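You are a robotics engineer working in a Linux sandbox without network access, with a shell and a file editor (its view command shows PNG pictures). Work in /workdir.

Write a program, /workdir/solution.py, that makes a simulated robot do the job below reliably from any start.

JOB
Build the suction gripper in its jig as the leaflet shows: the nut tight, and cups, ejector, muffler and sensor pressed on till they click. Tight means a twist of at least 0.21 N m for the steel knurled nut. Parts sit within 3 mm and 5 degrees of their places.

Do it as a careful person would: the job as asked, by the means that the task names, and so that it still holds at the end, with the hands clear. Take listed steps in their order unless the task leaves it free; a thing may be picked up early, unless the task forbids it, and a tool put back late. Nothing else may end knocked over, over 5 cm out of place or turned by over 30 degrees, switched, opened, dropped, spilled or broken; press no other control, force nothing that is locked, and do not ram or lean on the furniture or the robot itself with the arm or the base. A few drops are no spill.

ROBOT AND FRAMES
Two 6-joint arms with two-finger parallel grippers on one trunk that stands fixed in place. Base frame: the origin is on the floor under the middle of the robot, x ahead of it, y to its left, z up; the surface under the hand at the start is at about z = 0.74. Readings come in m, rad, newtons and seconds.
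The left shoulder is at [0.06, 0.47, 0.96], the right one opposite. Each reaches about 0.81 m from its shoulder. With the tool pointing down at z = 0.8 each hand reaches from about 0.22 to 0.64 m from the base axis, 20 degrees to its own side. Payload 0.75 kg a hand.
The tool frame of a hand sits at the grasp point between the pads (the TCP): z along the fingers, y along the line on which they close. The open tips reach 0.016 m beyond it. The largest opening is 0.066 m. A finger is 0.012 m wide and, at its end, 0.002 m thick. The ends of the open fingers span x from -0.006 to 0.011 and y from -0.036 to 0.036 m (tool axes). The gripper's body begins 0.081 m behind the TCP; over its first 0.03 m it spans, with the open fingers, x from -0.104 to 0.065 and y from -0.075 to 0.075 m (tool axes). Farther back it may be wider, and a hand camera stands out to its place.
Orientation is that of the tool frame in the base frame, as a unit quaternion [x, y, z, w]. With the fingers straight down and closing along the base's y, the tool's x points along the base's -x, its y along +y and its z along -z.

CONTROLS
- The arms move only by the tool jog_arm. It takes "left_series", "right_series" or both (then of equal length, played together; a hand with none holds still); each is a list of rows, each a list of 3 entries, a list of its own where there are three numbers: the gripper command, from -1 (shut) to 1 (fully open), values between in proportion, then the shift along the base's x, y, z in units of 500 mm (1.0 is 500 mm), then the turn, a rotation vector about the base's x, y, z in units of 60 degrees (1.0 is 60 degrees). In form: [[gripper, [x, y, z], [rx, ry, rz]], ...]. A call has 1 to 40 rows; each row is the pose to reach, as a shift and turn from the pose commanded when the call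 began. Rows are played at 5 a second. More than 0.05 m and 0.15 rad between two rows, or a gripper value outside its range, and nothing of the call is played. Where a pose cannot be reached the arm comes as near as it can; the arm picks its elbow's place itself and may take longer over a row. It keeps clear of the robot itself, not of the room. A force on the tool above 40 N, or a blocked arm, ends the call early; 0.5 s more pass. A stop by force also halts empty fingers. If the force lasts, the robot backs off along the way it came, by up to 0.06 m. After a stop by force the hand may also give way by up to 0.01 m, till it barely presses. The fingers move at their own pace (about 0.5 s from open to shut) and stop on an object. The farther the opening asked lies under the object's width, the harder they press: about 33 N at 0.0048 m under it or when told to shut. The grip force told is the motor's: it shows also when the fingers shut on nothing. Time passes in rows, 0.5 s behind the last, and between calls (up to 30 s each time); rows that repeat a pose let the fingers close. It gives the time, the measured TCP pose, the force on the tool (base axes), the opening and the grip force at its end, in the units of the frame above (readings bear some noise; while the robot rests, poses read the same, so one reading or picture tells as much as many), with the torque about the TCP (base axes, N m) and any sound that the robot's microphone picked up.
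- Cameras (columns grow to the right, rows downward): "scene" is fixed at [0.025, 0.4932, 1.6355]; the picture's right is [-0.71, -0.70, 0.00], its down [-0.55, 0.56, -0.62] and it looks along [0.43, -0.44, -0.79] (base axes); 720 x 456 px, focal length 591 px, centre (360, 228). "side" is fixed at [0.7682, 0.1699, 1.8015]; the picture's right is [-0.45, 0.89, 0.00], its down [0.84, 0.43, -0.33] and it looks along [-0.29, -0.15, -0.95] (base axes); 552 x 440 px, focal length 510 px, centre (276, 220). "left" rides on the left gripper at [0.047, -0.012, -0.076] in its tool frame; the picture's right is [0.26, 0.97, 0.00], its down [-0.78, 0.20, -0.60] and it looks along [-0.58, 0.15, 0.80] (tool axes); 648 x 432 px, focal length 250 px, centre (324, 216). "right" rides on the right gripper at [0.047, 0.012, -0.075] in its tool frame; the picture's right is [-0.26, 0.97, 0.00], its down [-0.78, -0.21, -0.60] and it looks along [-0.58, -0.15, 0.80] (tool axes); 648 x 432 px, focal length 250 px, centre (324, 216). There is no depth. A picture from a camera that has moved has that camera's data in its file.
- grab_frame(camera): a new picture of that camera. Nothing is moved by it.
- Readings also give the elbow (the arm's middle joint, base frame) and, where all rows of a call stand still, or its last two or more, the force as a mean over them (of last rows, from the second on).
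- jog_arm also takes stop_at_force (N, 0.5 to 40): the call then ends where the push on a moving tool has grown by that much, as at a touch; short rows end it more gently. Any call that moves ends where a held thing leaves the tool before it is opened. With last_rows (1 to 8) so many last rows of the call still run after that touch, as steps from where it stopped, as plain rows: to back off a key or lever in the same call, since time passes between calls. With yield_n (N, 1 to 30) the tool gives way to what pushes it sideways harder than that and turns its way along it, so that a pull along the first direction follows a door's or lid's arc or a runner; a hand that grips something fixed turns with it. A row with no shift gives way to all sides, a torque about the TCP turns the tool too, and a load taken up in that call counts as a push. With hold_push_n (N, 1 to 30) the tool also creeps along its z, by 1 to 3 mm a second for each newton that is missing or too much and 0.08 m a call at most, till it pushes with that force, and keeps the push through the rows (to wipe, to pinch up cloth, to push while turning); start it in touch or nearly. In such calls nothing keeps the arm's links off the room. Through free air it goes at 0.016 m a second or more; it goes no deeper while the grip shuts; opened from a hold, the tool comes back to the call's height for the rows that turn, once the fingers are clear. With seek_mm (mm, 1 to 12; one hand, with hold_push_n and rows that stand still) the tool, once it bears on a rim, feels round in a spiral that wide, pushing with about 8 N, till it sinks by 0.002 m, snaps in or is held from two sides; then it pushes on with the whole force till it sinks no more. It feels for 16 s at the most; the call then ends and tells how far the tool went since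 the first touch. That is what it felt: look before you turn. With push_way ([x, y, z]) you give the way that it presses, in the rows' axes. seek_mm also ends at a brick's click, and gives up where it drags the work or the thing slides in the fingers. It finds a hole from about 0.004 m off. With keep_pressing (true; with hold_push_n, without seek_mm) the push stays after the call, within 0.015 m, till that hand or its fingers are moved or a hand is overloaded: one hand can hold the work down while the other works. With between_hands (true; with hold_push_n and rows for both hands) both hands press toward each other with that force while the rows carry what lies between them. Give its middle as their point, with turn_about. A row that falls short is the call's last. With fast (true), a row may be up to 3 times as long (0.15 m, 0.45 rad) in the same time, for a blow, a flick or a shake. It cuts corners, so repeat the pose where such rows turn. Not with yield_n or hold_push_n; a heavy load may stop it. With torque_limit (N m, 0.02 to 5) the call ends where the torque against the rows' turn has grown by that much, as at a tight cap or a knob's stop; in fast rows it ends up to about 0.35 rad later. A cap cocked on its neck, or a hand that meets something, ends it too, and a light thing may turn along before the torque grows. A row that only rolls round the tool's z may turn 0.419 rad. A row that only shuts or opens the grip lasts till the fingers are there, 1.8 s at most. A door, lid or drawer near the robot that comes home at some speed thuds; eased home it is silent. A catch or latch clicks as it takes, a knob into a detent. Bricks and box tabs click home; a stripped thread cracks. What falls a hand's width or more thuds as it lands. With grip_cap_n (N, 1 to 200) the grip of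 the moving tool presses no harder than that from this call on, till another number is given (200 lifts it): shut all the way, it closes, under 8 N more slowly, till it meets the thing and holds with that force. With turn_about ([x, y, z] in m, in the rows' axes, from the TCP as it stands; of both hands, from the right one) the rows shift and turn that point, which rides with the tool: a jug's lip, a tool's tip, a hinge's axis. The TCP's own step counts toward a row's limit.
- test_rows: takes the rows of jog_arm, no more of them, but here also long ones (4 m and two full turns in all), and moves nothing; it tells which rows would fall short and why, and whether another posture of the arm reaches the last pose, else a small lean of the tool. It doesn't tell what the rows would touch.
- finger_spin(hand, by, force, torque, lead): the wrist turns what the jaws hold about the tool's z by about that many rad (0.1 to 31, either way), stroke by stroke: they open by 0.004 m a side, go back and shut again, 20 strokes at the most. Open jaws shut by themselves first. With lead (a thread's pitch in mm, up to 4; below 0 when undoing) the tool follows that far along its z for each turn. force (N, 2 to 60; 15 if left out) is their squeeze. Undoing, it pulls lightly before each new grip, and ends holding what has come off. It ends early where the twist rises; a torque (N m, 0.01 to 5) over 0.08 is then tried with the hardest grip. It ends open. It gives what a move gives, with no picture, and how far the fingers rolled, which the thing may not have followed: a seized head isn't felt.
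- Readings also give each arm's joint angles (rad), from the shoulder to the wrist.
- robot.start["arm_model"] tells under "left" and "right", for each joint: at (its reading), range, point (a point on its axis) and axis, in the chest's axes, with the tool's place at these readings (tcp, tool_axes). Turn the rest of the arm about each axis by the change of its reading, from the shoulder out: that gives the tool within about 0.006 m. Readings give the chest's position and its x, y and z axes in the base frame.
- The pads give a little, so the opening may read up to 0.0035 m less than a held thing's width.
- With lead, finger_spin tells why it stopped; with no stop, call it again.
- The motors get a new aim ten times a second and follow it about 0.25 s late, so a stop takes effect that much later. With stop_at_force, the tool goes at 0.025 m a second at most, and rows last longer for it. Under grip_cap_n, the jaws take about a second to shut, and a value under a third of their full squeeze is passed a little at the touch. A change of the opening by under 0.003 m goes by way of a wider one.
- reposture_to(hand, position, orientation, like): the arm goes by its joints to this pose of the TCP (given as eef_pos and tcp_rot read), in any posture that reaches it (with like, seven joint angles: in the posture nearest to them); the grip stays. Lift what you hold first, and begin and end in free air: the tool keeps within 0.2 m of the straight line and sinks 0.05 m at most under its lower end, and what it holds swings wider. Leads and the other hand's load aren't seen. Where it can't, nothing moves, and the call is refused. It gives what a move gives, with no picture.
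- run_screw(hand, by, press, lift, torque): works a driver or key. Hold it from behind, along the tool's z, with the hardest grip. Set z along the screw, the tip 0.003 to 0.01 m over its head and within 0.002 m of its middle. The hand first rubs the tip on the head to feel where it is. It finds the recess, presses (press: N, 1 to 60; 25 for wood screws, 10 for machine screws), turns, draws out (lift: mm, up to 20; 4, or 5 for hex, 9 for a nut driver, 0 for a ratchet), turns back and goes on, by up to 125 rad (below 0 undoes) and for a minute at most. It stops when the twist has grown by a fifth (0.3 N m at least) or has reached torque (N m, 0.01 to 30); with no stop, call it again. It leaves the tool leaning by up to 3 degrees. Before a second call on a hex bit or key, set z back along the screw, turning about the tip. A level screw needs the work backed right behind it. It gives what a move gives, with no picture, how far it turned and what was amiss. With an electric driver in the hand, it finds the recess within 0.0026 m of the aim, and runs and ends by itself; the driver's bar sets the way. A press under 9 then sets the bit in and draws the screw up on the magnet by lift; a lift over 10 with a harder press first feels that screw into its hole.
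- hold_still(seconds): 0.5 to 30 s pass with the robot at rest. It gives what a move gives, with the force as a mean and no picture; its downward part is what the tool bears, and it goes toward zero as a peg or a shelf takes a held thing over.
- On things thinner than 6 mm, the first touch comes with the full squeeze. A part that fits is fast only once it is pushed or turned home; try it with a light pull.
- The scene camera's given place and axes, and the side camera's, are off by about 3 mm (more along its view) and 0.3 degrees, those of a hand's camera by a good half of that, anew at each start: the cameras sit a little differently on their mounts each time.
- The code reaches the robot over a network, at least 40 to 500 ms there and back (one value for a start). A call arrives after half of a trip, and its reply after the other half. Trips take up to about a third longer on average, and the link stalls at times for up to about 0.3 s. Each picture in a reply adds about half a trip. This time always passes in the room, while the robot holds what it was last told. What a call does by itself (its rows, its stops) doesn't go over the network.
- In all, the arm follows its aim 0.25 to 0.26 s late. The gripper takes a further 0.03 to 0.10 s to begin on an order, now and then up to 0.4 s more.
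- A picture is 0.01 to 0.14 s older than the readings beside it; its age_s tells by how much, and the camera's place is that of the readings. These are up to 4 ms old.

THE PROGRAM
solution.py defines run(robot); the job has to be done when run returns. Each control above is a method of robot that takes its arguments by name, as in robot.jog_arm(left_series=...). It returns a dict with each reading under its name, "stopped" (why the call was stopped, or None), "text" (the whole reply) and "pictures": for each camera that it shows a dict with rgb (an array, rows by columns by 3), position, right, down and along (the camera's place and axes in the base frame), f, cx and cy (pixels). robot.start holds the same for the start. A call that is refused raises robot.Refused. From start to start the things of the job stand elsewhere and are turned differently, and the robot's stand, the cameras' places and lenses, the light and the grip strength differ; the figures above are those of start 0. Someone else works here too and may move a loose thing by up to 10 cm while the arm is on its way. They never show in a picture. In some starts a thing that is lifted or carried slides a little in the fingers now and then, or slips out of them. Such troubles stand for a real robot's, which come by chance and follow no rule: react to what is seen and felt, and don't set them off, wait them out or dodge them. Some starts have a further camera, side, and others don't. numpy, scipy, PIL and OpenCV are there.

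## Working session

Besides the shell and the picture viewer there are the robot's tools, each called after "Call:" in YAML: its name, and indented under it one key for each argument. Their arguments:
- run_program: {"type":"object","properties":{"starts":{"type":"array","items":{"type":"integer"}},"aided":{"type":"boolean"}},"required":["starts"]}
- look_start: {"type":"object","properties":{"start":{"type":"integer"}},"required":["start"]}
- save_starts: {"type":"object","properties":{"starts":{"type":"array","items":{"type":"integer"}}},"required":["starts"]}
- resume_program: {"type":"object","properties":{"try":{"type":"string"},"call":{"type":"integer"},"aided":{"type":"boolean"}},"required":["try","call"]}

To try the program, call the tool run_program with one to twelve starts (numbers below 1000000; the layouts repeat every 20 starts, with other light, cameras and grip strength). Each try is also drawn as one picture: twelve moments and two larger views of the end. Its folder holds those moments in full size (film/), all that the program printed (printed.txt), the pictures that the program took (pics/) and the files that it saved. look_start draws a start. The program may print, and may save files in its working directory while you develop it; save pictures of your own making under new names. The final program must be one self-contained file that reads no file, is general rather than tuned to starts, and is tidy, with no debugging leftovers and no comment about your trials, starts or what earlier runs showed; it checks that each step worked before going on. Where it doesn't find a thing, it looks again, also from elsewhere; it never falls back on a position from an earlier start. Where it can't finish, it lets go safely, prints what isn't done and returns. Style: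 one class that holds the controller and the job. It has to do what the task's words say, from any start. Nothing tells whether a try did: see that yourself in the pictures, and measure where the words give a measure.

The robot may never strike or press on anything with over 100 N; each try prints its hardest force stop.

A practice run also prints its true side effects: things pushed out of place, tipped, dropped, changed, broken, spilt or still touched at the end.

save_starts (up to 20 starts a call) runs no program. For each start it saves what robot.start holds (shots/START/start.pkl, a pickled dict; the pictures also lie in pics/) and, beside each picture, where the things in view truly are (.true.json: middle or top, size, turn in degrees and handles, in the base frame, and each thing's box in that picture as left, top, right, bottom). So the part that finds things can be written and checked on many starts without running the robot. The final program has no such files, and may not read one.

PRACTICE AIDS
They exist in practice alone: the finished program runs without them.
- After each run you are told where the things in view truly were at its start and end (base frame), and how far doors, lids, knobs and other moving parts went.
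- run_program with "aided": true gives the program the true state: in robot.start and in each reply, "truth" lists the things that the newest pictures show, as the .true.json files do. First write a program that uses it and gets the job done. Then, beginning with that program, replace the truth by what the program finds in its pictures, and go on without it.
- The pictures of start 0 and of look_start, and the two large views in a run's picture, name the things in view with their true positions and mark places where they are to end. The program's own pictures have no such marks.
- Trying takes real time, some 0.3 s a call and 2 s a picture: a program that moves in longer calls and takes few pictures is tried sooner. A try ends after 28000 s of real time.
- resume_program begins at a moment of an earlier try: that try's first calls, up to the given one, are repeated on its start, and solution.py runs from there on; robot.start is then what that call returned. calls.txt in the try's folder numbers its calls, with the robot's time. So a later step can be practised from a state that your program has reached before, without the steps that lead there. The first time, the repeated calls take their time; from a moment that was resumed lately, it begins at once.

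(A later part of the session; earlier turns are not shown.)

```bash
cd /workdir && sed -n 1,520p src/f_builder.py
```

```text
# ---------------------------------------------------------------- the job

def handling(width, grip, entries, force=4.0, weight=0.0, holes=((0, 0),)):
    """Where a part is held and how wide it is there, the heights above its seat at which it meets a guide (mm), its
    weight where that counts (N), and the places that have to find their guides."""
    return SimpleNamespace(width=width * MM, grip=np.array(grip) * MM, entries=np.array(entries) * MM, force=force,
                           weight=weight, holes=np.array([(x, y, 0) for x, y in holes]) * MM)


def twins(T, period, step=15 * DEG):
    """The poses that are as good as this one for a part that looks alike each period of a turn (0: at any turn)."""
    return [T @ upright((0, 0, 0), yaw) for yaw in np.arange(0, FULL_TURN - 0.01, period or step)]


def grasps_of(part):
    """Poses of the hand in a part's axes."""
    how = HANDLING[part.name]
    jaws = fingers(how.width + 0.014)
    headings = {0: [0], FULL_TURN: [0, np.pi]}.get(part.period, np.arange(0, 360, 15) * DEG)
    return [SimpleNamespace(hand=hand_pose(how.grip, heading, tilt), width=how.width, jaws=jaws)
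            for tilt in np.arange(10, 51, 4) * DEG for heading in headings]


FULL_TURN = 2 * np.pi
HANDLING = {
    "flange": handling(40, (0, 0, 27), [8], weight=1.3),
    "stem": handling(16, (0, 0, 17), [10]),
    "frame": handling(28, (-35, -90, 6), [40, 20], 2.0, 2.7, STEM_PLACES),
    "nut": handling(31.4, (0, 0, 10), [12], weight=0.8),
    "ejector": handling(24, (0, 0, 16), [7]),
    "sensor": handling(26, (0, 0, 15), [7]),
    "muffler": handling(15, (0, 0, 30), [12]),
    "sleeve": handling(17.8, (0, 0, 13), [32]),
    "cup": handling(30, (0, 0, 23), [12]),
}
HANDOVER_COST = 4
CLICKING = ("ejector", "sensor", "muffler", "cup")
LOOKS_ALIKE = {"flange": 0, "nut": 0, "stem": 0, "sleeve": 0, "cup": 0, "muffler": 0, "holder": np.pi / 2}
SKINS = {name: skin(shape) for name, shape in SHAPES.items()}
BENCH = ((0.27, 0.76), (-0.56, 0.58))
LOOKOUTS = [(0.53, 0.02), (0.55, 0.33), (0.43, -0.2), (0.61, -0.22), (0.53, -0.38), (0.42, 0.2), (0.64, 0.2),
            (0.42, 0.45), (0.65, 0.45), (0.4, -0.4), (0.66, -0.42), (0.38, 0.0)]
FULL_OPENING = 0.066
SCATTER = np.array([0.5, 1.2, 1.8, 1.5, 1.3, 2]) * 1e-3


class GripperBuilder:
    """Steers the two arms by their cameras and builds the gripper."""

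    def __init__(self, robot):
        self.robot = robot
        self.things = []
        self.views = {}
        self.jig = None
        self.clicked = False
        self.left, self.right = self.arms = [self.new_arm(side) for side in ("left", "right")]
        self.take_readings(robot.start)
        for arm in self.arms:
            arm.aim = self.aim_for(arm, arm.q)

    def new_arm(self, side):
        hand, start = body([], np.eye(4), name="hand"), self.robot.start
        return SimpleNamespace(side=side, shoulder=SHOULDERS[side] + start["chest position"], hand=hand,
                               told_mount=inverse(read_pose(start, side)) @ told_pose(start["pictures"][side]),
                               camera=body([], camera_mount(side), parent=hand), bulk=hand_body(side), load=None,
                               errors=np.zeros(len(ERROR_SPREAD)), doubt=np.diag(ERROR_SPREAD ** 2), q=None, aim=None,
                               bias=np.zeros(6), last_look=None, opening=None, jaws=FULL_OPENING, parked=False, sure=False)

    def other(self, arm):
        return self.right if arm is self.left else self.left

    # ------------------------------------------------------------ moving

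    def take_readings(self, reply):
        self.reply = reply
        self.clicked |= any(sound in reply["text"] for sound in ("snap", "click", "heard: pop"))
        for arm in self.arms:
            joints = np.delete(reply[f"{arm.side}_joint angles"], 2) * JOINT_SIGNS[arm.side]
            self.note_pose(arm, read_pose(reply, arm.side), joints)
            opening = reply[f"{arm.side}_opening"]
            if arm.opening is None or abs(opening - arm.opening) > 0.25 * MM:
                arm.opening, arm.hand.shape = opening, fingers(opening)

    def note_pose(self, arm, T, joints):
        """Merges a reading of the tool's pose with one of the joints: each is rounded, in its own way."""
        weights = np.repeat([8, 0.85], 3)
        J = slopes_of(arm_pose, joints) * weights[:, None]
        miss = twist_between(arm_pose(joints), shifted(T, -arm.shoulder)) * weights
        arm.q = joints + np.linalg.solve(J.T @ J + np.eye(6), J.T @ miss)
        arm.hand.T = true_pose(arm, arm.q)

    def jog(self, arm, aims, **limits):
        """Plays joint aims as rows. Tells whether all of them were played."""
        arm.parked = False
        steps = [arm.aim]
        for aim in aims:
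            step = twist_between(arm_pose(steps[-1]), arm_pose(aim))
            count = int(max(np.linalg.norm(step[:3]) / 0.04, np.linalg.norm(step[3:]) / 0.12)) + 1
            steps += list(np.linspace(steps[-1], aim, count + 1)[1:])
        for first in range(1, len(steps), 40):
            start, rows = arm_pose(arm.aim), []
            for T in map(arm_pose, steps[first:first + 40]):
                rows.append([float(2 * arm.jaws / FULL_OPENING - 1), ((T[:3, 3] - start[:3, 3]) / 0.5).tolist(),
                             (rotation_vector(T[:3, :3] @ start[:3, :3].T) / (60 * DEG)).tolist()])
            self.take_readings(self.robot.jog_arm(**{f"{arm.side}_series": rows}, **limits))
            arm.aim = steps[first:first + 40][-1]
            whole = not (self.reply["stopped"] or "out of reach" in self.reply["text"] or "short by" in self.reply["text"])
            if not whole:
                arm.aim, arm.sure = self.aim_for(arm, arm.q), False
                break
        if arm.load and (arm.opening < 0.3 * arm.grasp.width or "left the tool" in self.reply["text"]):
            part, arm.load = arm.load, None
            self.leave(part, placed(part), 5)
            raise RuntimeError(f"the {part.name} slipped out of the fingers")
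        return whole

    def set_jaws(self, arm, opening):
        arm.jaws = float(np.clip(opening, 0, FULL_OPENING))
        self.jog(arm, [arm.aim] * 3)

    def give(self, arm, q):
        """How far the joints yield to each newton that acts on the load along x, y and z."""
        return arm_pose(q)[:3, :3] @ slopes_of(lambda q: arm_pose(q) @ pose(arm.load.T[:3, 3]), q)[:3] / STIFFNESS

    def aim_for(self, arm, q, way=0.0):
        """The aim under which the joints rest at q, or come to it while they move one way or the other."""
        sag = sag_of(q)
        if arm.load and HANDLING[arm.load.name].weight:
            sag = sag - HANDLING[arm.load.name].weight * self.give(arm, q)[2]
        return q - sag - arm.bias + way * drag_of(sag)

    def relax(self, arm):
        """Takes the strain off the joints, so that they stay where they are."""
        self.jog(arm, np.linspace(arm.aim, self.aim_for(arm, arm.q), 3)[1:])

    def glide(self, arm, goal, pitch=0.02, relax=True):
        """Goes straight to a pose."""
        start, path = arm.hand.T, [arm.q]
        turn = rotation_vector(start[:3, :3].T @ goal[:3, :3])
        count = int(max(np.linalg.norm(goal[:3, 3] - start[:3, 3]) / pitch, np.linalg.norm(turn) / 0.1)) + 1
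        for share in np.arange(1, count + 1) / count:
            T = shifted(start @ twist_pose(np.r_[0, 0, 0, share * turn]), share * (goal[:3, 3] - start[:3, 3]))
            path.append(joints_for(arm, T, path[-1][3]))
        return self.follow(arm, path, relax)

    def aims_along(self, arm, path):
        """The aims for a path of joint angles, each joint's leading it by its friction."""
        aims, way, turned_at = [], np.zeros(6), path[0]
        for q, ahead in zip(path, path[1:] + path[-1:]):
            way = np.where(np.abs(ahead - turned_at) > 0.0005, np.sign(ahead - turned_at), way)
            turned_at = np.where(way * (ahead - turned_at) > 0, ahead, turned_at)
            aims.append(self.aim_for(arm, q, way))
        return [(arm.aim + aims[0]) / 2, *aims]

    def follow(self, arm, path, relax=True):
        aims = self.aims_along(arm, path)
        whole = self.jog(arm, [*aims, *(np.linspace(aims[-1], self.aim_for(arm, path[-1]), 3) if relax else aims[-1:])])
        if whole and relax:
            arm.bias = np.clip(arm.bias + 0.35 * np.clip(arm.q - path[-1], -0.008, 0.008), -0.012, 0.012)
        return whole

    def short_step(self, arm, goal, points, upward=1.3 * MM):
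        """The step of the joints that brings points of the hand to their places. Each joint that moves adds its own
        scatter, while friction holds the others still, so only those are moved that are worth it."""
        def error(q):
            T = true_pose(arm, q)
            shifts = (moved(T, points) - moved(goal, points)) / [0.5 * MM, 0.5 * MM, upward] / len(points) ** 0.5
            return np.r_[shifts.ravel(), twist_between(goal, T)[3:] / (0.9 * DEG)]

        miss = -error(arm.q)
        J = np.array([error(arm.q + 1e-5 * step) + miss for step in np.eye(6)]).T / 1e-5
        scatter = np.c_[np.diag(SCATTER), np.linalg.pinv(slopes_of(arm_pose, arm.q))[:, :3] * 0.4 * MM]
        choices = []
        for code in range(1, 64):
            used = np.array([code >> k & 1 for k in range(6)], bool)
            step = np.zeros(6)
            step[used] = np.linalg.solve(J[:, used].T @ J[:, used] + np.eye(used.sum()) / 0.1 ** 2, J[:, used].T @ miss)
            choices.append((np.sum((miss - J @ step) ** 2) + np.sum((J[:, used] @ scatter[used]) ** 2), step))
        return min(choices, key=lambda choice: choice[0])[1]

    def nudge(self, arm, goal, points):
        return self.follow(arm, list(np.linspace(arm.q, arm.q + self.short_step(arm, goal, points), 3)))

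    def reached(self, arm, goal, points, beside, above):
        offsets = moved(arm.hand.T, points) - moved(goal, points)
        return np.hypot(*offsets.T[:2]).max() < beside and np.abs(offsets[:, 2]).max() < above

    def settle(self, arm, goal, points, beside, above=1.5 * MM):
        for _ in range(4):
            if self.reached(arm, goal, points, beside, above):
                return
            self.nudge(arm, goal, points)

    def regain_aim(self, arm):
        """Orders the arm's pose outright, in free air: rows only count from an aim, and a stop changes that."""
        aim = self.aim_for(arm, arm.q)
        T = shifted(arm_pose(aim), arm.shoulder)
        try:
            self.take_readings(self.robot.reposture_to(
                hand=arm.side, position=T[:3, 3].tolist(), like=np.insert(aim * JOINT_SIGNS[arm.side], 2, 0).tolist(),
                orientation=Rotation.from_matrix(T[:3, :3]).as_quat().tolist()))
        except self.robot.Refused:
            return
        arm.aim, arm.sure = aim, not self.reply["stopped"]

    def travel(self, arm, goal):
        """Goes to a pose, as high as it takes to pass over everything."""
        cloud = self.obstacles(arm.load)
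        start = arm.hand.T
        for level in min(start[2, 3], goal[2, 3]) + np.arange(0, 0.25, 0.015):
            ends = [self.within_reach(arm, shifted(T, max(0, level - T[2, 3]) * UP)) for T in (start, goal)]
            path = np.linspace(joints_for(arm, ends[0], arm.q[3]), joints_for(arm, ends[1]), 14)
            if all(min(self.gaps(arm, true_pose(arm, q), cloud)) > 0.02 for q in path):
                break
        if level > start[2, 3] + 2 * MM:
            self.glide(arm, ends[0], relax=False)
        if not arm.sure:
            self.regain_aim(arm)
        count = int(max(np.abs(path[-1] - path[0]) / [0.05, 0.06, 0.08, 0.12, 0.12, 0.12])) + 2
        self.follow(arm, list(np.linspace(arm.q, path[-1], count)))
        if level > goal[2, 3] + 2 * MM:
            self.glide(arm, goal)

    def within_reach(self, arm, T):
        wrist = wrist_place(from_shoulder(arm, T))
        excess = np.hypot(wrist[0], wrist[1]) - np.sqrt(0.594 ** 2 - wrist[2] ** 2)
        return shifted(T, -max(0, excess) * unit(wrist * [1, 1, 0]))

    def heading_to(self, arm, point):
        return np.arctan2(point[1] - arm.shoulder[1], point[0] - arm.shoulder[0])

    def park(self, arm):
        if not arm.parked:
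            self.travel(arm, hand_pose(np.array([0.36, 0.92 * arm.shoulder[1], TABLE + 0.2]), 0, 0))
            arm.parked = True

    # ------------------------------------------------------------ planning

    def obstacles(self, *left_out):
        clouds = [moved(placed(b), SKINS[b.name]) for b in self.things if not any(rides_on(b, o) for o in left_out)]
        return np.vstack(clouds + [np.zeros((0, 3))])

    def gaps(self, arm, T, cloud, jaws=None):
        """The room round the fingers with their load, and round the rest of the hand."""
        cloud = cloud[np.sum((cloud - moved(T, [0, 0, -0.05])) ** 2, axis=1) < 0.26 ** 2]
        tips = gap_to(jaws or arm.hand.shape, T, cloud)
        if arm.load and not jaws:
            tips = min(tips, gap_to(arm.load.shape, T @ arm.load.T, cloud))
        corners = moved(from_shoulder(arm, T), np.vstack([part.corners for part in arm.bulk]))
        platform = np.maximum(corners[:, 0] - 0.16, corners[:, 2] + 0.125).min()
        return tips, min(gap_to(arm.bulk, T, cloud), platform - 0.01)

    def strain(self, arm, T, cloud, jaws, limit=np.inf):
        """A cost of working at a pose and of coming up to it: tilt, tight reach, a straight wrist, little room."""
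        poses = [backed_off(T, distance) for distance in (0, 0.02, 0.05)]
        reach = max(np.linalg.norm(wrist_place(from_shoulder(arm, there))) - 0.002 * k for k, there in enumerate(poses))
        cost = (max(0, reach - 0.5) / 0.045) ** 2 + (max(0, reach - 0.565) / 0.018) ** 2
        cost += (np.arccos(-T[2, 2]) / (40 * DEG)) ** 2
        if reach > 0.592 or cost > limit:
            return np.inf
        joints = np.array([joints_for(arm, there) for there in poses])
        cost += (max(0, 0.35 - joints[:, 4].min()) / 0.15) ** 2 + joints[0, 3] ** 2 + 0.5 * joints[0, 5] ** 2
        if np.any(joints < JOINT_RANGE[0]) or np.any(joints > JOINT_RANGE[1]) or joints[:, 4].min() < 0.1 or cost > limit:
            return np.inf
        tips, bulk = np.min([self.gaps(arm, there, cloud, jaws) for there in poses], axis=0)
        if tips < 0.5 * MM or bulk < 2.5 * MM:
            return np.inf
        return cost + (max(0, 0.016 - bulk) / 0.005) ** 2 + (max(0, 0.004 - tips) / 0.002) ** 2

    def easiest(self, arm, poses, grasp, cloud, limit=np.inf):
        """Of some poses of a part, the one that suits a grasp best, and its cost."""
        best = (np.inf, None)
        for T in poses:
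            cost = self.strain(arm, T @ grasp.hand, cloud, grasp.jaws, min(limit, best[0]))
            best = (cost, T) if cost < best[0] else best
        return best

    def plan(self, arm, part, start, goals):
        """The easiest way for an arm to take a part from a pose to one of some others."""
        cloud, best = self.obstacles(part), SimpleNamespace(cost=np.inf)
        for grasp in grasps_of(part):
            first, here = self.easiest(arm, twins(start, part.period) if part.period == 0 else [start], grasp, cloud,
                                       best.cost)
            if first < best.cost:
                second, there = self.easiest(arm, goals, grasp, cloud, best.cost - first)
                if first + second < best.cost:
                    best = SimpleNamespace(cost=first + second, arm=arm, grasp=grasp, start=here, goal=there)
        return best

    def route(self, part, seats):
        """The first move on the easiest way to a seat: straight there, or to where the other hand can take over."""
        start = placed(part)
        best = min((self.plan(arm, part, start, seats) for arm in self.arms), key=lambda plan: plan.cost)
        best.final = True
        if best.cost > HANDOVER_COST + 2:
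            spot = self.free_spot(part)
            for rest in [spot] if part.period == 0 else twins(spot, 0, 30 * DEG):
                rests = twins(rest, 0) if part.period == 0 else [rest]
                first = min((self.plan(arm, part, start, rests) for arm in self.arms), key=lambda plan: plan.cost)
                if first.cost + HANDOVER_COST < best.cost:
                    first.cost += HANDOVER_COST + min(self.plan(arm, part, rest, seats).cost for arm in self.arms)
                    first.final = False
                    best = min(best, first, key=lambda plan: plan.cost)
        if not np.isfinite(best.cost):
            raise RuntimeError(f"no hand can bring the {part.name} to its place")
        return best

    def free_spot(self, part):
        """A place on the table that both hands reach, with room round it."""
        cloud = self.obstacles(part)
        spots = np.array([(x, y, TABLE) for x in np.arange(0.33, 0.44, 0.01) for y in np.arange(-0.1, 0.11, 0.01)])
        room = np.array([np.hypot(*(cloud - spot).T[:2]).min() for spot in spots])
        return pose(spots[np.argmax(np.minimum(room, 0.075) - 0.3 * np.hypot(spots[:, 0] - 0.38, spots[:, 1]))])

    # ------------------------------------------------------------ seeing

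    def picture(self, arm):
        picture = self.robot.grab_frame(camera=arm.side)["pictures"][arm.side]
        self.note_pose(arm, told_pose(picture) @ inverse(arm.told_mount), arm.q)
        return make_view(picture, arm.camera)

    def family(self, thing):
        return [thing] + [b for b in self.things if b is not thing and rides_on(b, thing)]

    def calibrate_camera(self, arm):
        """Finds how the camera sits on the hand from where it sees the fingertips."""
        sightings = []
        for opening in (0.036, FULL_OPENING):
            self.set_jaws(arm, opening)
            view = self.picture(arm)
            sightings.append((view, finger_edges(view, arm.hand, arm.opening)))
        arm.camera.cov = spread(2, 0.17)
        refine(sightings, [arm.camera], [arm.camera.T], (5, 5, 4, 3, 2, 1.5, 1, 0.8, 0.7, 0.7))

    def look(self, arm, *things, view=None):
        """Corrects the poses of the hand and of these things by a picture. Tells whether it shows all of them."""
        view, hand = view or self.picture(arm), arm.hand
        J = self.doubt_hand(arm)
        expected, scene = hand.T, self.things + [hand]
        for thing in things:
            thing.T = thing.prior
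        anchors = [b for b in self.things if rides_on(b, self.jig) and not any(rides_on(b, t) for t in things)]
        anchored = bool(anchors) and visible_edges(view, anchors, scene).weight.sum() > 25
        if anchored and align(view, anchors, [hand], scene) < 0.35:
            hand.T, anchored = expected, False
        steady = anchored
        for thing in things:
            loose = not steady and not rides_on(thing, hand)
            before = hand.T
            if thing.parent is hand:
                self.track(view, thing, scene)
            else:
                align(view, self.family(thing), [thing] + [hand] * loose, scene)
            thing.seen = self.evidence(view, thing, scene) > 0.33
            steady |= loose and thing.seen
            if not thing.seen:
                thing.T, hand.T = thing.prior, before
        seen = [thing for thing in things if thing.seen]
        shown = (anchors if anchored else []) + [b for b in self.things if any(rides_on(b, thing) for thing in seen)]
        if shown:
            for _ in range(2):
                view.edges = visible_edges(view, shown, scene)
                cov = refine([(view, view.edges)], [hand] + seen, [expected] + [b.prior for b in seen], (1, 0.7, 0.7))
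            gain = arm.doubt @ J.T @ np.linalg.inv(hand.cov)
            arm.errors = arm.errors + gain @ twist_between(expected, hand.T)
            arm.doubt = arm.doubt - gain @ (hand.cov - cov[:6, :6]) @ gain.T
            hand.T = true_pose(arm, arm.q)
        for thing in seen:
            if thing.parent is None or thing.parent is hand:
                thing.prior = thing.T
        view.anchored = anchored
        self.view = view
        return len(seen) == len(things)

    def track(self, view, part, scene):
        """Finds the load in the fingers: where it was, unless the picture speaks plainly for a slide."""
        fits = []
        for shift_mm, turn_deg, slide_mm, count in ((0.6, 1.2, 0, 2), (0.8, 6, 4, 8)):
            part.T, part.cov = part.prior, held_spread(part.prior, shift_mm, turn_deg)
            part.cov[:3, :3] += np.outer(placed(part)[2, :3], placed(part)[2, :3]) * (slide_mm * MM) ** 2
            align(view, [part], [part], scene, count)
            refine([(view, visible_edges(view, [part], scene))], [part], [part.prior], (1, 0.7, 0.7))
            fits.append((self.evidence(view, part, scene), part.T))
        (stayed, part.T), (slid, T) = fits
        part.fits = (stayed, slid)
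        if slid > max(stayed + 0.04, 0.33):
            part.T = part.prior = T
        part.cov = held_spread(part.prior, 0.6, 1.2)

    def doubt_hand(self, arm):
        """Lets what was learned at the last look fade with the way gone since, and gives the hand its covariance."""
        fade = np.ones(len(ERROR_SPREAD))
        if arm.last_look is not None:
            fade[PASSING] = np.exp(-np.linalg.norm(arm.q - arm.last_look) - 0.02)
        arm.errors, arm.last_look = arm.errors * fade, arm.q
        arm.doubt = arm.doubt * np.outer(fade, fade) + np.diag(ERROR_SPREAD ** 2 * (1 - fade ** 2))
        J = slopes_of(lambda errors: true_pose(arm, arm.q, errors), arm.errors)
        arm.hand.T, arm.hand.cov = true_pose(arm, arm.q), J @ arm.doubt @ J.T
        return J

    def evidence(self, view, thing, scene):
        """From 0 to 1, how well a picture bears out the edges and the colours of a thing where it is thought to be."""
        bodies = self.family(thing)
        edges = visible_edges(view, bodies, scene)
        if edges.weight.sum() < 3:
            return 0.0
        _, pixels, normals, _ = edge_pixels(view, edges)
        offset, strength = nearest_edges(view, edges, pixels, normals, np.full(len(pixels), 1.3))
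        edges.match = strength ** 2 / (strength ** 2 + 0.035 ** 2) * np.exp(-0.5 * (offset / 0.9) ** 2)
        colours, thing.shown = resemblance(view, bodies, scene)
        thing.marks = (support(edges)[0], colours)
        return support(edges)[0] * colours ** 0.5

    def overlook(self, arm, spot, turn=0.0, tilt=12 * DEG, distance=0.31):
        """Goes to where the camera has a spot of the table in plain view."""
        self.park(self.other(arm))
        spot = np.array([spot[0], spot[1], TABLE])
        axes = hand_pose(spot, self.heading_to(arm, spot) + turn, tilt)[:3, :3]
        eye = spot - distance * axes @ np.array([-0.29, 0, 0.957])
        arm.jaws = FULL_OPENING
        self.travel(arm, self.within_reach(arm, pose(eye - axes @ arm.camera.T[:3, 3], axes)))

    def view_of(self, spot):
        """A picture of a spot of the table; it is taken once and then kept."""
        if spot not in self.views:
            arm = self.left if spot[1] > -0.02 else self.right
            self.overlook(arm, spot)
            view = self.picture(arm)
            self.look(arm, view=view)
            view.hand = body(arm.hand.shape, arm.hand.T, arm.hand.cov)
            view.camera = body([], arm.camera.T, parent=view.hand)
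            self.views[spot] = view
        return self.views[spot]

    def match(self, view, thing, levels, area):
        """The best pose for a thing in a picture, and its merit."""
        bodies, period = self.family(thing), LOOKS_ALIKE.get(thing.name, FULL_TURN)
        known = [b for b in self.things if not rides_on(b, thing)] + [view.hand]
        rests, hand_pose_before = [pose(level * UP) for level in levels], view.hand.T
        free = [thing] + [view.hand] * (self.jig is None)
        results = [(0.0, thing.T)]
        for T in likely_poses(view, bodies, rests, period, area, covered(view, known)):
            thing.T, thing.cov = T, resting_spread(T, 5, 5 if period else 0.1)
            align(view, bodies, free, known)
            results.append((self.evidence(view, thing, known) * min(1, thing.shown + 0.3), thing.T))
            view.hand.T = hand_pose_before
        return max(results, key=lambda result: result[0])

    def find(self, thing, near, levels=(TABLE,)):
        """Searches the bench for a thing, from a point outward, till it is plainly seen."""
        best = (0.0, None)
        for spot in sorted({near, *LOOKOUTS}, key=lambda spot: np.hypot(spot[0] - near[0], spot[1] - near[1])):
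            best = max(best, self.match(self.view_of(spot), thing, levels, BENCH), key=lambda result: result[0])
            if best[0] > 0.55:
                break
        if best[0] < 0.4:
            raise RuntimeError(f"the {thing.name} was not found")
        self.leave(thing, best[1], 5)

    def find_again(self, part):
        """Searches for a part that is not where it was: first for what it stood in, then for the part itself."""
        self.views, stand = {}, part.parent
        if stand is not None and not rides_on(stand, self.jig):
            self.find(stand, tuple(placed(stand)[:2, 3]))
            if self.shows(self.view_of(tuple(placed(part)[:2, 3])), part):
                return
        self.leave(part, placed(part), 5)
        self.find(part, tuple(part.T[:2, 3]), (TABLE, TABLE + (0.014 if part.name == "frame" else 0.008)))

    def shows(self, view, part):
        """Whether a picture shows a part where it should be."""
        known = [b for b in self.things if b is not part] + [view.hand]
        copy = body(part.shape, placed(part), resting_spread(placed(part), 4, 0.1))
        align(view, [copy], [copy], known)
        return self.evidence(view, copy, known) > 0.4

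    def leave(self, thing, T, doubt_mm):
        """Notes that a thing rests loose at a pose."""
        thing.parent, thing.T, thing.prior = None, T, T
        thing.cov = resting_spread(T, doubt_mm, doubt_mm if LOOKS_ALIKE.get(thing.name, 1) else 0.1)

    def attach(self, thing, parent, T, cov):
        thing.parent, thing.T, thing.prior, thing.cov = parent, T, T, cov

    def add(self, name, parent=None, at=(0, 0, 0)):
        thing = body(SHAPES[name], np.eye(4), name=name)
        thing.period = LOOKS_ALIKE.get(name, FULL_TURN)
        self.attach(thing, parent, pose(np.array(at) * MM), spread([0.6, 0.6, 0.15], 0.2))
        self.things.append(thing)
        return thing

    def survey(self):
        for arm in self.arms:
            self.park(arm)
            self.calibrate_camera(arm)
        self.view_of(LOOKOUTS[0])
        jig = self.add("jig")
        self.find(jig, LOOKOUTS[0])
        self.jig, self.views = jig, {}
        jig.T = upright(np.r_[jig.T[:2, 3], TABLE], yaw_of(jig.T))
        for arm in self.arms:
            for turn, tilt, distance in ((0, 12, 0.3), (-35, 25, 0.22), (35, 25, 0.22)):
                self.overlook(arm, jig.T[:3, 3], turn * DEG, tilt * DEG, distance)
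                self.look(arm)
        for name, near, level in (("frame", 3, 0.014), ("flange", 2, 0), ("holder", 4, 0), ("ejector", 2, 0),
                                  ("sensor", 4, 0), ("nut", 2, 0), ("tray", 1, 0)):
            self.view_of(LOOKOUTS[near])
            thing = self.add(name)
            if name == "holder":
                self.add("muffler", thing, (0, 0, 2))
            if name == "tray":
                for kind, x in (("stem", 60), ("sleeve", 0), ("cup", -60)):
                    for y in TRAY_COLUMNS:
                        self.add(kind, thing, (x, y, 8))
            self.find(thing, LOOKOUTS[near], (TABLE + level,))
        self.views = {}

    def named(self, name):
```

```bash
cd /workdir && sed -n 520,720p src/f_builder.py
```

```text
    def named(self, name):
        return [thing for thing in self.things if thing.name == name]

    # ------------------------------------------------------------ handling

    def look_at(self, arm, part):
        """Looks at a resting part, together with what it stands in."""
        chain = [part.parent, part] if part.parent not in (None, self.jig) else [part]
        return self.look(arm, *chain)

    def pick(self, part, plan):
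        """Takes a part up. Tells whether the hand has it."""
        arm, grasp = plan.arm, plan.grasp
        self.park(self.other(arm))
        self.turn_over(part, inverse(placed(part)) @ plan.start)

        def hand():
            return placed(part) @ grasp.hand

        arm.jaws = FULL_OPENING
        self.travel(arm, backed_off(hand(), 0.075))
        if not self.look_at(arm, part):
            return False
        arm.jaws = min(FULL_OPENING, grasp.width + 0.014)
        self.glide(arm, backed_off(hand(), 0.022))
        if not self.look_at(arm, part):
            return False
        self.settle(arm, backed_off(hand(), 0.022), [GRIP_POINT], 2 * MM, 3 * MM)
        self.glide(arm, shifted(hand(), 0.5 * MM * UP), 0.005)
        self.look_at(arm, part)
        self.settle(arm, hand(), [GRIP_POINT], 1.2 * MM, 1.2 * MM)
        self.set_jaws(arm, 0)
        if abs(arm.opening - grasp.width + 0.001) > 0.004:
            self.set_jaws(arm, grasp.width + 0.014)
            self.glide(arm, backed_off(arm.hand.T, 0.05))
            return False
        part.cov = resting_spread(placed(part), 1.2, 3 if part.period == FULL_TURN else 0.1)
        self.look_at(arm, part)
        held = inverse(arm.hand.T) @ placed(part)
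        self.attach(part, arm.hand, held, held_spread(held, 0.6, 1.2))
        arm.load, arm.grasp = part, grasp
        self.glide(arm, shifted(arm.hand.T, 0.025 * UP), 0.008)
        return True

    def let_go(self, arm, parent, T, cov):
        part, arm.load = arm.load, None
        self.relax(arm)
        self.set_jaws(arm, arm.grasp.width + 0.012)
        self.attach(part, parent, T, cov)
        self.glide(arm, backed_off(arm.hand.T, 0.05), 0.012)

    def set_down(self, arm, goal):
        """Stands the load on the table."""
        part = arm.load
        self.travel(arm, backed_off(goal @ inverse(part.T), 0.03))
        self.look(arm, part)
        self.glide(arm, shifted(goal, 5 * MM * UP) @ inverse(part.T), 0.01)
        self.bear(arm, self.sinking(arm, self.height_of(part, goal) + 1.5 * MM), 0)
        T = upright(np.r_[placed(part)[:2, 3], goal[2, 3]], yaw_of(placed(part)))
        self.let_go(arm, None, T, resting_spread(T, 2, 2 if part.period == FULL_TURN else 0.1))
        self.look(arm, part)
        self.leave(part, part.T, 4)

    def sinking(self, arm, drop):
        """The step of the joints that takes the hand straight down."""
        return joints_for(arm, shifted(arm.hand.T, -drop * UP), arm.q[3]) - arm.q

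    def bear(self, arm, step, force, sway=False):
        """Takes a step of the joints and then bears straight down with the load. A mere order to go deeper would
        push it outward. A swaying force helps it down a chamfer on which friction holds it."""
        count = int(np.linalg.norm(twist_between(arm_pose(arm.q), arm_pose(arm.q + step))[:3]) / (2.5 * MM)) + 2
        aims = self.aims_along(arm, list(np.linspace(arm.q, arm.q + step, count)))
        pushes = [-force * share * UP for share in (0, 0.5, 1, 1)]
        if sway:
            axes = rot_z(self.heading_to(arm, arm.hand.T[:3, 3]))
            pushes += [axes @ [0.3 * np.cos(a) - 0.25, 0.15 * np.sin(a), -1] * force for a in np.arange(4, 15) * np.pi / 4]
            pushes += [-force * UP] * 2
        return self.jog(arm, [*aims, *(aims[-1] + np.array(pushes) @ self.give(arm, arm.q + step))])

    def height_of(self, part, seat):
        """How far the highest of a part's holes still is above its seat."""
        holes = HANDLING[part.name].holes
        return (moved(placed(part), holes) - moved(seat, holes))[:, 2].max()

    def work_down(self, arm, seat, level, stalls=0):
        """Works the load down its guides to a height above its seat. Tells whether it got there."""
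        part = arm.load
        while stalls < 3:
            left = self.height_of(part, seat) - level
            if left < 1.5 * MM:
                return True
            force = HANDLING[part.name].force * (1 + 0.25 * stalls)
            self.bear(arm, self.sinking(arm, 1 * MM if stalls else min(left, 12 * MM)), force, sway=stalls > 0)
            stalls = stalls + 1 if self.height_of(part, seat) - level > left - 1.5 * MM else 0
        return self.height_of(part, seat) - level < 1.5 * MM

    def thread(self, arm, home, guides, entry):
        """Brings the load over a rim that it meets at some height above its seat, home(). Tells whether it went in.
        A touch swings the leaning hand outward, and friction locks it against going back, so it lands a little short."""
        part = arm.load
        how = HANDLING[part.name]
        outward, short = unit(arm.hand.T[:3, 2] * [1, 1, 0]), 1.2 * MM

        def over(height):
            return shifted(home(), (entry + height) * UP - short * outward) @ inverse(part.T)

        def beyond():
            return (placed(part)[:3, 3] - home()[:3, 3]) @ outward

        for _ in range(7):
            self.glide(arm, over(5 * MM), 0.005)
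            self.look(arm, *guides, part)
            holes = moved(part.T, how.holes)
            self.settle(arm, over(5 * MM), holes, 1.3 * MM, 3.5 * MM)
            self.bear(arm, self.short_step(arm, over(-3 * MM), holes, 2 * MM), 0.6 * how.force)
            if self.height_of(part, home()) > entry - 1 * MM and beyond() < -0.5 * MM:
                self.bear(arm, self.sinking(arm, 5 * MM), 0.3 * how.force)
            if self.height_of(part, home()) < entry - 0.5 * MM and self.work_down(arm, home(), entry - 5.5 * MM, 1):
                self.look(arm, *guides, part)
                if self.height_of(part, home()) < entry - 3 * MM:
                    return True
            short = np.clip(short + 0.3 * beyond(), 0, 2.5 * MM)
        return False

    def insert(self, arm, home, guides=()):
        """Threads the load into its guides and lowers it to its seat. Tells whether it got there."""
        entries = HANDLING[arm.load.name].entries
        self.travel(arm, backed_off(shifted(home(), entries[0] * UP) @ inverse(arm.load.T), 0.04))
        self.look(arm, *guides, arm.load)
        self.clicked = False
        for entry in entries:
            if not self.thread(arm, home, guides, entry):
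                break
            if self.work_down(arm, home(), 0):
                return True
        return False

    def press(self, arm, forces):
        """Pushes the load straight down with these forces in turn, till it clicks."""
        for force in forces:
            if self.clicked or not self.bear(arm, self.sinking(arm, 1 * MM), force):
                break
        return self.clicked

    def read_boss(self, arm):
        """Holds the flange up to the other hand's camera to see how its boss, hidden from above, is turned."""
        flange, viewer = arm.load, self.other(arm)
        spot = np.array([0.47, 0.08 * arm.shoulder[1], TABLE + 0.16])
        heading = self.heading_to(viewer, spot)
        axes = hand_pose(spot, heading, 34 * DEG)[:3, :3]
        eye = spot - 0.2 * np.array([np.cos(heading), np.sin(heading), 0.12])
        yaws, merits = np.arange(0, 90, 2) * DEG, 0
        for turn in np.array([0, 20, 40]) * DEG * -np.sign(arm.shoulder[1]):
            self.travel(arm, upright(spot, self.heading_to(arm, spot) + turn) @ inverse(flange.T))
            if turn == 0:
                self.travel(viewer, pose(eye - axes @ viewer.camera.T[:3, 3], axes))
            merits += boss_merits(self.picture(viewer), flange, [arm.hand, viewer.hand], yaws)
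        self.park(viewer)
        merits = merits + 0.6 * (np.roll(merits, 1) + np.roll(merits, -1))
        self.turn_over(flange, upright((0, 0, 0), yaws[merits.argmax()]))
        flange.period = np.pi / 2

    def turn_over(self, part, twin):
        """Gives a part other axes of its own, without changing where it is."""
        turn = np.kron(np.eye(2), twin[:3, :3])
        part.T, part.prior, part.cov = part.T @ twin, part.prior @ twin, turn.T @ part.cov @ turn

    def best_seat(self, arm, seats):
        """The seat that the hand can best bring its load to as it holds it now."""
        grasp = SimpleNamespace(hand=inverse(arm.load.T), jaws=arm.grasp.jaws)
        return self.easiest(arm, seats, grasp, self.obstacles(arm.load))

    def fetch(self, part, seat):
        """Gets a part into a hand that can bring it to its seat. Gives that hand, and the seat turned to suit it."""
        for _ in range(6):
            plan = self.route(part, twins(seat, part.period))
            arm = plan.arm
            if not self.pick(part, plan):
                self.find_again(part)
                continue
            rest = placed(part)
            if part.name == "flange" and part.period == 0:
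                self.read_boss(arm)
            cost, turned_seat = self.best_seat(arm, twins(seat, part.period))
            if cost < (HANDOVER_COST + 6 if part.name == "flange" or not plan.final else np.inf):
                return arm, turned_seat
            goals = twins(self.free_spot(part), 0) if plan.final else [plan.goal]
            self.set_down(arm, self.best_seat(arm, goals)[1] if part.name == "flange" else plan.goal)

    def fit(self, part, base, at, guides=()):
        """Puts a part on its seat, which lies at a place in the axes of another thing."""
        local = pose(np.array(at) * MM)
        arm, seat = self.fetch(part, placed(base) @ local)
        local = inverse(placed(base)) @ seat
        if not self.insert(arm, lambda: placed(base) @ local, guides):
            raise RuntimeError("insert failed")
        if part.name in CLICKING:
            self.press(arm, (5, 8, 11, 14, 17, 20))
        self.let_go(arm, base, local, spread([0.7, 0.7, 3], [1, 1, 2 if part.period else 0.1]))
        self.look(arm, part)
        self.attach(part, base, part.T, spread(0.5, [1, 1, 0.1]))
```

```bash
cd /workdir && cat src/c_vision.py
```

```text
# ---------------------------------------------------------------- convex solids, given in mm

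COLOURS = {
    "mat": (62, 90, 90), "plate": (100, 100, 106), "black": (26, 26, 32), "tray": (56, 54, 58),
    "orange": (160, 76, 38), "red": (140, 40, 45), "blue": (50, 95, 150), "yellow": (165, 140, 50),
    "white": (200, 200, 195), "alloy": (118, 118, 118), "steel": (110, 110, 110), "hole": (40, 40, 40),
    "room": (120, 130, 130), "finger": (40, 40, 45),
}
STUFF = {name: k for k, name in enumerate(COLOURS)}
RGB = np.array(list(COLOURS.values()), float)
VIVID = np.isin(list(COLOURS), ["orange", "red", "blue", "yellow"])
FICKLE = np.isin(list(COLOURS), ["steel", "hole", "room"])


def solid(corners, stuff, points=(), steps=(), lathe=None):
    """A convex solid with samples of its sharp edges; a turned one also has an outline that moves with the view."""
    corners = np.asarray(corners, float) * MM
    planes = np.unique(ConvexHull(corners).equations.round(7), axis=0)
    middle = (corners.min(0) + corners.max(0)) / 2
    return SimpleNamespace(planes=planes, corners=corners, middle=middle, stuff=STUFF[stuff], lathe=lathe,
                           radius=np.linalg.norm(corners - middle, axis=1).max(),
                           points=np.reshape(points, (-1, 3)) * MM, steps=np.reshape(steps, (-1, 3)) * MM)


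def block(x, y, z, stuff, foot=True):
    """A box between the given limits. A thin one is a mark; it and one without a foot show only their top."""
    ring = [(x[0], y[0]), (x[1], y[0]), (x[1], y[1]), (x[0], y[1])]
    low, high = ([np.array([*c, level], float) for c in ring] for level in z)
    lines = [(high[k], high[k - 1]) for k in range(4)]
    if foot and z[1] - z[0] > 1:
        lines += [(low[k], low[k - 1]) for k in range(4)] + list(zip(low, high))
    points, steps = [], []
    for a, b in lines:
        count = int(np.ceil(np.linalg.norm(b - a) ** 0.75 - 1e-6))
        points += [a + (b - a) * (k + 0.5) / count for k in range(count)]
        steps += [(b - a) / count] * count
    return solid(low + high, stuff, points, steps)


def turned(profile, stuff, at=(0, 0), rims=True):
    """Solids turned about z from a profile of (height, radius) pairs."""
    solids = []
    for (z0, r0), (z1, r1) in zip(profile, profile[1:]):
        if z1 <= z0:
            continue
        angles = np.arange(24) * np.pi / 12
        corners = [(at[0] + r * np.cos(a), at[1] + r * np.sin(a), z) for z, r in ((z0, r0), (z1, r1)) for a in angles]
        points, steps = [], []
        for z, r in ([(z0, r0), (z1, r1)] if z1 - z0 > 0.5 else [(z1, r1)]) if rims else []:
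            count = 8 * int(np.ceil(r ** 0.6 + 0.3))
            for a in (np.arange(count) + 0.5) * 2 * np.pi / count:
                points.append((at[0] + r * np.cos(a), at[1] + r * np.sin(a), z))
                steps.append(np.array([-np.sin(a), np.cos(a), 0]) * 2 * np.pi * r / count)
        lathe = np.array([*at, z0, r0, z1, r1]) * MM if z1 - z0 > 0.9 else None
        solids.append(solid(corners, stuff, points, steps, lathe))
    return solids


def disc(radius, z, stuff, at=(0, 0)):
    """A round mark or the mouth of a hole, on a face at height z."""
    return turned([(z - 0.1, radius), (z + 0.1, radius)], stuff, at)


def outline(lathe, eye):
    """Samples of the two lines along which a cone's side turns away from the eye."""
    x, y, z0, r0, z1, r1 = lathe
    across = np.hypot(eye[0] - x, eye[1] - y) + 1e-9
    ratio = (r0 + (r1 - r0) * (eye[2] - z0) / (z1 - z0)) / across
    if abs(ratio) >= 1:
        return np.zeros((0, 3)), np.zeros((0, 3))
    count = int(np.ceil((z1 - z0) / (1.2 * MM) - 1e-6))
    points, steps = [], []
    for angle in np.arctan2(eye[1] - y, eye[0] - x) + np.arccos(ratio) * np.array([1, -1]):
        a = np.array([x + r0 * np.cos(angle), y + r0 * np.sin(angle), z0])
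        b = np.array([x + r1 * np.cos(angle), y + r1 * np.sin(angle), z1])
        points.append(a + (b - a) * ((np.arange(count) + 0.5) / count)[:, None])
        steps.append(np.tile((b - a) / count, (count, 1)))
    return np.vstack(points), np.vstack(steps)


# ---------------------------------------------------------------- bodies and views

def body(shape, T, cov=None, parent=None, name=""):
    """Solids at a pose T in their parent's axes (or the room's), which is uncertain by cov in their own."""
    return SimpleNamespace(shape=shape, T=T, cov=cov, parent=parent, name=name)


def placed(thing):
    return thing.T if thing.parent is None else placed(thing.parent) @ thing.T


def rides_on(thing, other):
    return thing is not None and (thing is other or rides_on(thing.parent, other))


def make_view(picture, camera):
    image = picture["rgb"].astype(np.float32)
    return SimpleNamespace(image=image, camera=camera, f=picture["f"], likeness=None,
                           centre=np.array([picture["cx"], picture["cy"]]) - 0.5,
                           light=cv2.GaussianBlur(image.mean(2), (0, 0), 3.0) + 0.25 * float(image.mean()))


def project(view, points):
    local = moved(inverse(placed(view.camera)), points)
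    depth = np.maximum(local[..., 2:], 1e-4)
    return view.centre + view.f * local[..., :2] / depth, depth[..., 0]


def sight_lines(view, pixels):
    local = np.c_[(np.reshape(pixels, (-1, 2)) - view.centre) / view.f, np.ones(np.size(pixels) // 2)]
    return unit(local) @ placed(view.camera)[:3, :3].T


def on_level(view, pixels, z):
    eye, lines = placed(view.camera)[:3, 3], sight_lines(view, pixels)
    return eye + lines * ((z - eye[2]) / np.minimum(lines[:, 2], -1e-3))[:, None]


def inside(view, pixels, margin=4):
    height, width = view.image.shape[:2]
    return np.all((pixels > margin) & (pixels < [width - 1 - margin, height - 1 - margin]), axis=-1)


def sample(image, pixels):
    grid = pixels.astype(np.float32)
    grid = grid if grid.ndim == 3 else grid[:, None]
    values = cv2.remap(image, grid, None, cv2.INTER_LINEAR, borderMode=cv2.BORDER_REPLICATE)
    return values if pixels.ndim == 3 else values[:, 0]


def cast(eye, lines, bodies):
    """Distance, stuff and surface normal of what each sight line meets first."""
    depth, normal = np.full(len(lines), np.inf), np.tile(UP, (len(lines), 1))
    near_mat = (lines[:, 2] < 0) & (np.hypot(lines[:, 0], lines[:, 1]) * (eye[2] - 0.74) < -0.22 * lines[:, 2])
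    stuff = np.where(near_mat | (lines[:, 2] < -0.5), STUFF["mat"], STUFF["room"])
    for thing in bodies:
        T = placed(thing)
        origin, local = moved(inverse(T), eye), lines @ T[:3, :3]
        for part in thing.shape:
            offset = part.middle - origin
            near = np.flatnonzero(offset @ offset - (local @ offset) ** 2 < part.radius ** 2)
            if len(near) == 0:
                continue
            slope = local[near] @ part.planes[:, :3].T
            reach = -(part.planes[:, :3] @ origin + part.planes[:, 3]) / np.where(slope == 0, 1e-12, slope)
            entries = np.where(slope < 0, reach, -np.inf)
            entry = entries.max(1)
            hit = (entry > 0) & (entry < np.where(slope >= 0, reach, np.inf).min(1)) & (entry < depth[near])
            depth[near[hit]], stuff[near[hit]] = entry[hit], part.stuff
            normal[near[hit]] = part.planes[entries[hit].argmax(1), :3] @ T[:3, :3].T
    return depth, stuff, normal


def edge_pixels(view, edges):
    """Where the edge samples lie in the room and in the picture, their normals there, and their lengths."""
    points, ends = np.empty((2, len(edges.points), 3))
    for k, thing in enumerate(edges.bodies):
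        own, T = edges.owner == k, placed(thing)
        points[own], ends[own] = moved(T, edges.points[own]), moved(T, edges.points[own] + 0.1 * edges.steps[own])
    pixels = project(view, points)[0]
    along = (project(view, ends)[0] - pixels) * 10
    return points, pixels, unit(along)[:, ::-1] * [1, -1], np.linalg.norm(along, axis=1)


def keep_edges(edges, chosen):
    for key, value in vars(edges).items():
        if isinstance(value, np.ndarray):
            setattr(edges, key, value[chosen])


def visible_edges(view, bodies, others):
    """The edges of the bodies that should show, each with the change of colour to expect across it."""
    eye = placed(view.camera)[:3, 3]
    found = []
    for k, thing in enumerate(bodies):
        local_eye = moved(inverse(placed(thing)), eye)
        for part in thing.shape:
            found.append((part.points, part.steps, k))
            if part.lathe is not None:
                found.append((*outline(part.lathe, local_eye), k))
    edges = SimpleNamespace(bodies=bodies, points=np.vstack([f[0] for f in found]),
                            steps=np.vstack([f[1] for f in found]),
                            owner=np.concatenate([np.full(len(f[0]), f[2]) for f in found]))
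    points, pixels, _, _ = edge_pixels(view, edges)
    keep_edges(edges, inside(view, pixels) & (project(view, points)[1] > 0.02))
    scene = list(bodies) + [b for b in others if not any(b is own for own in bodies)]
    points = edge_pixels(view, edges)[0]
    keep_edges(edges, cast(eye, unit(points - eye), scene)[0] > np.linalg.norm(points - eye, axis=1) - 0.8 * MM)
    points, pixels, normals, lengths = edge_pixels(view, edges)
    sides = [cast(eye, sight_lines(view, pixels + side * normals), scene) for side in (-0.9, 0.9, -2.5, 2.5)]
    (depth_a, a, normal_a), (depth_b, b, normal_b) = sides[:2]
    crease = (np.sum(normal_a * normal_b, 1) < 0.8) | (np.abs(np.minimum(depth_a, 9) - np.minimum(depth_b, 9)) > 0.012)
    change = RGB[b] - RGB[a]
    vivid = VIVID[a] | VIVID[b]
    change -= change.mean(1, keepdims=True) * np.where(vivid | (np.abs(change.mean(1)) < 42), 0.92, 0.0)[:, None]
    grey_pair = ~vivid & (np.ptp(change, axis=1) < 10) & (np.abs(change.mean(1)) < 10)
    darkest = (a == STUFF["black"]) | (b == STUFF["black"])
    change[darkest & ~vivid] = np.where(a == STUFF["black"], 1.0, -1.0)[darkest & ~vivid, None]
    edges.signed = (a != b) & (vivid | darkest | ~(FICKLE[a] | FICKLE[b] | grey_pair))
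    edges.filter = np.where(edges.signed[:, None], unit(change), 3 ** -0.5)
    crowded = (sides[2][1] != a) | (sides[3][1] != b)
    edges.weight = np.minimum(lengths / 3, 1) * np.where(a == b, 0.3, 1) * np.where(crowded, 0.4, 1)
    edges.outer = a != b
    distance = np.linalg.norm(points - eye, axis=1)
    by_finger = np.any([(side[1] == STUFF["finger"]) & ((side[0] < distance) | ~vivid) for side in sides], axis=0)
    keep_edges(edges, ((a != b) | (crease & (a != STUFF["black"]))) & ~by_finger)
    return edges


def contrast(edges, slopes, light):
    """How strongly the colour slopes (samples x places x rgb) look like the expected edges."""
    along = np.einsum("npc,nc->np", slopes, edges.filter)
    return np.where(edges.signed[:, None], along, np.linalg.norm(slopes, axis=2)) / light


def pixel_jacobian(view, edges, points, free):
    """How the samples move in the picture (samples x 2 x 6 per free body) as the free bodies shift and turn."""
    C = placed(view.camera)
    local = moved(inverse(C), points)
    lens = np.zeros((len(points), 2, 3))
    lens[:, 0, 0] = lens[:, 1, 1] = 1
    lens[:, :, 2] = -local[:, :2] / local[:, 2:]
    lens = (lens * (view.f / local[:, 2])[:, None, None]) @ C[:3, :3].T
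    blocks = []
    for thing in free:
        T = placed(thing)
        sign = np.array([rides_on(b, thing) for b in edges.bodies], float)[edges.owner] - rides_on(view.camera, thing)
        shift = lens @ T[:3, :3] * sign[:, None, None]
        blocks += [shift, np.cross(moved(inverse(T), points)[:, None], shift)]
    return np.concatenate(blocks, axis=2)


def nearest_edges(view, edges, pixels, normals, doubt):
    """For each sample the offset (pixels, along its normal) and strength of the likeliest edge in the picture."""
    span = int(np.clip(np.ceil(2.5 * doubt.max()), 3, 14))
    offsets = np.arange(-span - 1, span + 1.1, 0.5)
    places = pixels[:, None] + offsets[:, None] * normals[:, None]
    sideways = normals[:, None, ::-1] * [1, -1]
    profile = sum(sample(view.image, places + k * sideways) for k in (-1, 0, 1)) / 3
    strength = contrast(edges, (profile[:, 3:] - profile[:, :-3]) / 1.5, sample(view.light, pixels)[:, None])
    strength = (strength[:, 1:] + strength[:, :-1]) / 2
    before, here, after, offsets = strength[:, :-2], strength[:, 1:-1], strength[:, 2:], offsets[3:-3]
    merit = np.where((here >= before) & (here > after) & (here > 0), np.abs(here) ** 0.7, 0)
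    merit = merit * np.exp(-0.5 * (offsets / doubt[:, None]) ** 2)
    rows, best = np.arange(len(pixels)), merit.argmax(1)
    before, here, after = before[rows, best], here[rows, best], after[rows, best]
    fine = np.clip(0.25 * (before - after) / np.minimum(before - 2 * here + after, -1e-9), -0.25, 0.25)
    return offsets[best] + fine, np.where(merit[rows, best] > 0, here, 0)


def prior_information(free):
    information = np.zeros((6 * len(free),) * 2)
    for k, thing in enumerate(free):
        information[6 * k:6 * k + 6, 6 * k:6 * k + 6] = np.linalg.inv(thing.cov + 1e-13 * np.eye(6))
    return information


def refine(sightings, free, priors, doubts):
    """Pulls the free bodies to where their edges lie on those of the pictures; gives the joint covariance."""
    prior = prior_information(free)
    for doubt in doubts:
        hessian = prior.copy()
        pull = prior @ np.concatenate([twist_between(b.T, T) for b, T in zip(free, priors)])
        for view, edges in sightings:
            if len(edges.points) == 0:
                continue
            points, pixels, normals, _ = edge_pixels(view, edges)
            offset, strength = nearest_edges(view, edges, pixels, normals, np.full(len(pixels), doubt + 0.6))
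            clear = strength ** 2 / (strength ** 2 + 0.035 ** 2) * inside(view, pixels, 2)
            weight = edges.weight * clear / (1 + (offset / doubt) ** 2) / max(1.2, doubt) ** 2
            J = np.einsum("nk,nkj->nj", normals, pixel_jacobian(view, edges, points, free))
            hessian += J.T @ (J * weight[:, None])
            pull += J.T @ (weight * offset)
            edges.offset, edges.match = offset, clear * np.exp(-0.5 * (offset / 0.9) ** 2)
        step = np.linalg.solve(hessian, pull)
        for k, thing in enumerate(free):
            thing.T = thing.T @ twist_pose(step[6 * k:6 * k + 6])
    return np.linalg.inv(hessian)


def coarse_guesses(view, edges, free, count):
    """The best few steps of the free bodies, from a grid over the ways in which their edges may be displaced."""
    few = SimpleNamespace(**vars(edges))
    share = np.cumsum(edges.weight * np.where(edges.signed, 1, 0.5))
    keep_edges(few, np.searchsorted(share, (np.arange(220) + 0.5) / 220 * share[-1]))
    points, pixels, normals, _ = edge_pixels(view, few)
    root = np.linalg.cholesky(np.linalg.inv(prior_information(free)))
    J = pixel_jacobian(view, few, points, free) @ root
    _, sizes, ways = np.linalg.svd(np.einsum("nk,nkj->nj", normals, J) / np.sqrt(len(pixels)), full_matrices=False)
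    pitch = 1.0
    while np.prod(2 * np.floor(2.8 * sizes[:4] / pitch) + 1) > 6000:
        pitch *= 1.15
    halves = np.floor(2.8 * sizes[:4] / pitch)
    axes = [np.arange(-n, n + 1) * pitch / max(size, 1e-9) for n, size in zip(halves, sizes)]
    grid = np.stack(np.meshgrid(*axes, indexing="ij"), -1).reshape(-1, 4)
    grid = grid[np.linalg.norm(grid, axis=1) < 3.3]
    blur = round(max(0.8, 0.6 * pitch), 1)
    smooth = cv2.GaussianBlur(view.image, (0, 0), blur)
    places = pixels[:, None] + np.einsum("nkj,gj->ngk", J @ ways[:4].T, grid)
    slopes = sum(sample(cv2.Sobel(smooth, cv2.CV_32F, 1 - k, k, scale=0.125), places) * normals[:, k, None, None]
                 for k in (0, 1))
    strength = contrast(few, slopes, sample(view.light, places)) * np.hypot(blur, 1) * inside(view, places, 1)
    merit = np.tanh(np.maximum(strength, -0.02) / 0.12).mean(0) - 0.004 * np.sum(grid ** 2, 1)
    guesses = []
    while len(guesses) < count and merit.max() > -1:
        best = grid[merit.argmax()]
        guesses.append(root @ ways[:4].T @ best)
        merit[np.linalg.norm((grid - best) * sizes[:4], axis=1) < max(2.5, 1.8 * pitch)] = -1
    return guesses, pitch


def support(edges, thing=None):
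    """The share of a body's expected outline that the picture bears out, and how much of it there is."""
    weight = edges.weight * np.where(edges.outer, 1, 0.3)
    if thing is not None:
        weight = weight * np.array([b is thing for b in edges.bodies])[edges.owner]
    total = weight.sum()
    return (float(weight @ edges.match / total) if total > 0 else 0.0), float(total)


def align(view, bodies, free, others, count=4):
    """Searches the free bodies' uncertainty for the poses at which the picture shows these bodies best."""
    priors = [b.T for b in free]
    edges = visible_edges(view, bodies, others)
    if edges.weight.sum() < 4:
        return 0.0
    guesses, pitch = coarse_guesses(view, edges, free, count)
    information, results = prior_information(free), []
    for guess in guesses:
        for k, thing in enumerate(free):
            thing.T = priors[k] @ twist_pose(guess[6 * k:6 * k + 6])
        refine([(view, edges)], free, priors, np.geomspace(max(1.2, pitch), 0.7, 7))
        step = np.concatenate([twist_between(T, b.T) for b, T in zip(free, priors)])
        results.append((support(edges)[0] - 0.004 * step @ information @ step, [b.T for b in free]))
    merit, poses = max(results, key=lambda result: result[0])
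    for thing, T in zip(free, poses):
        thing.T = T
    return merit
```

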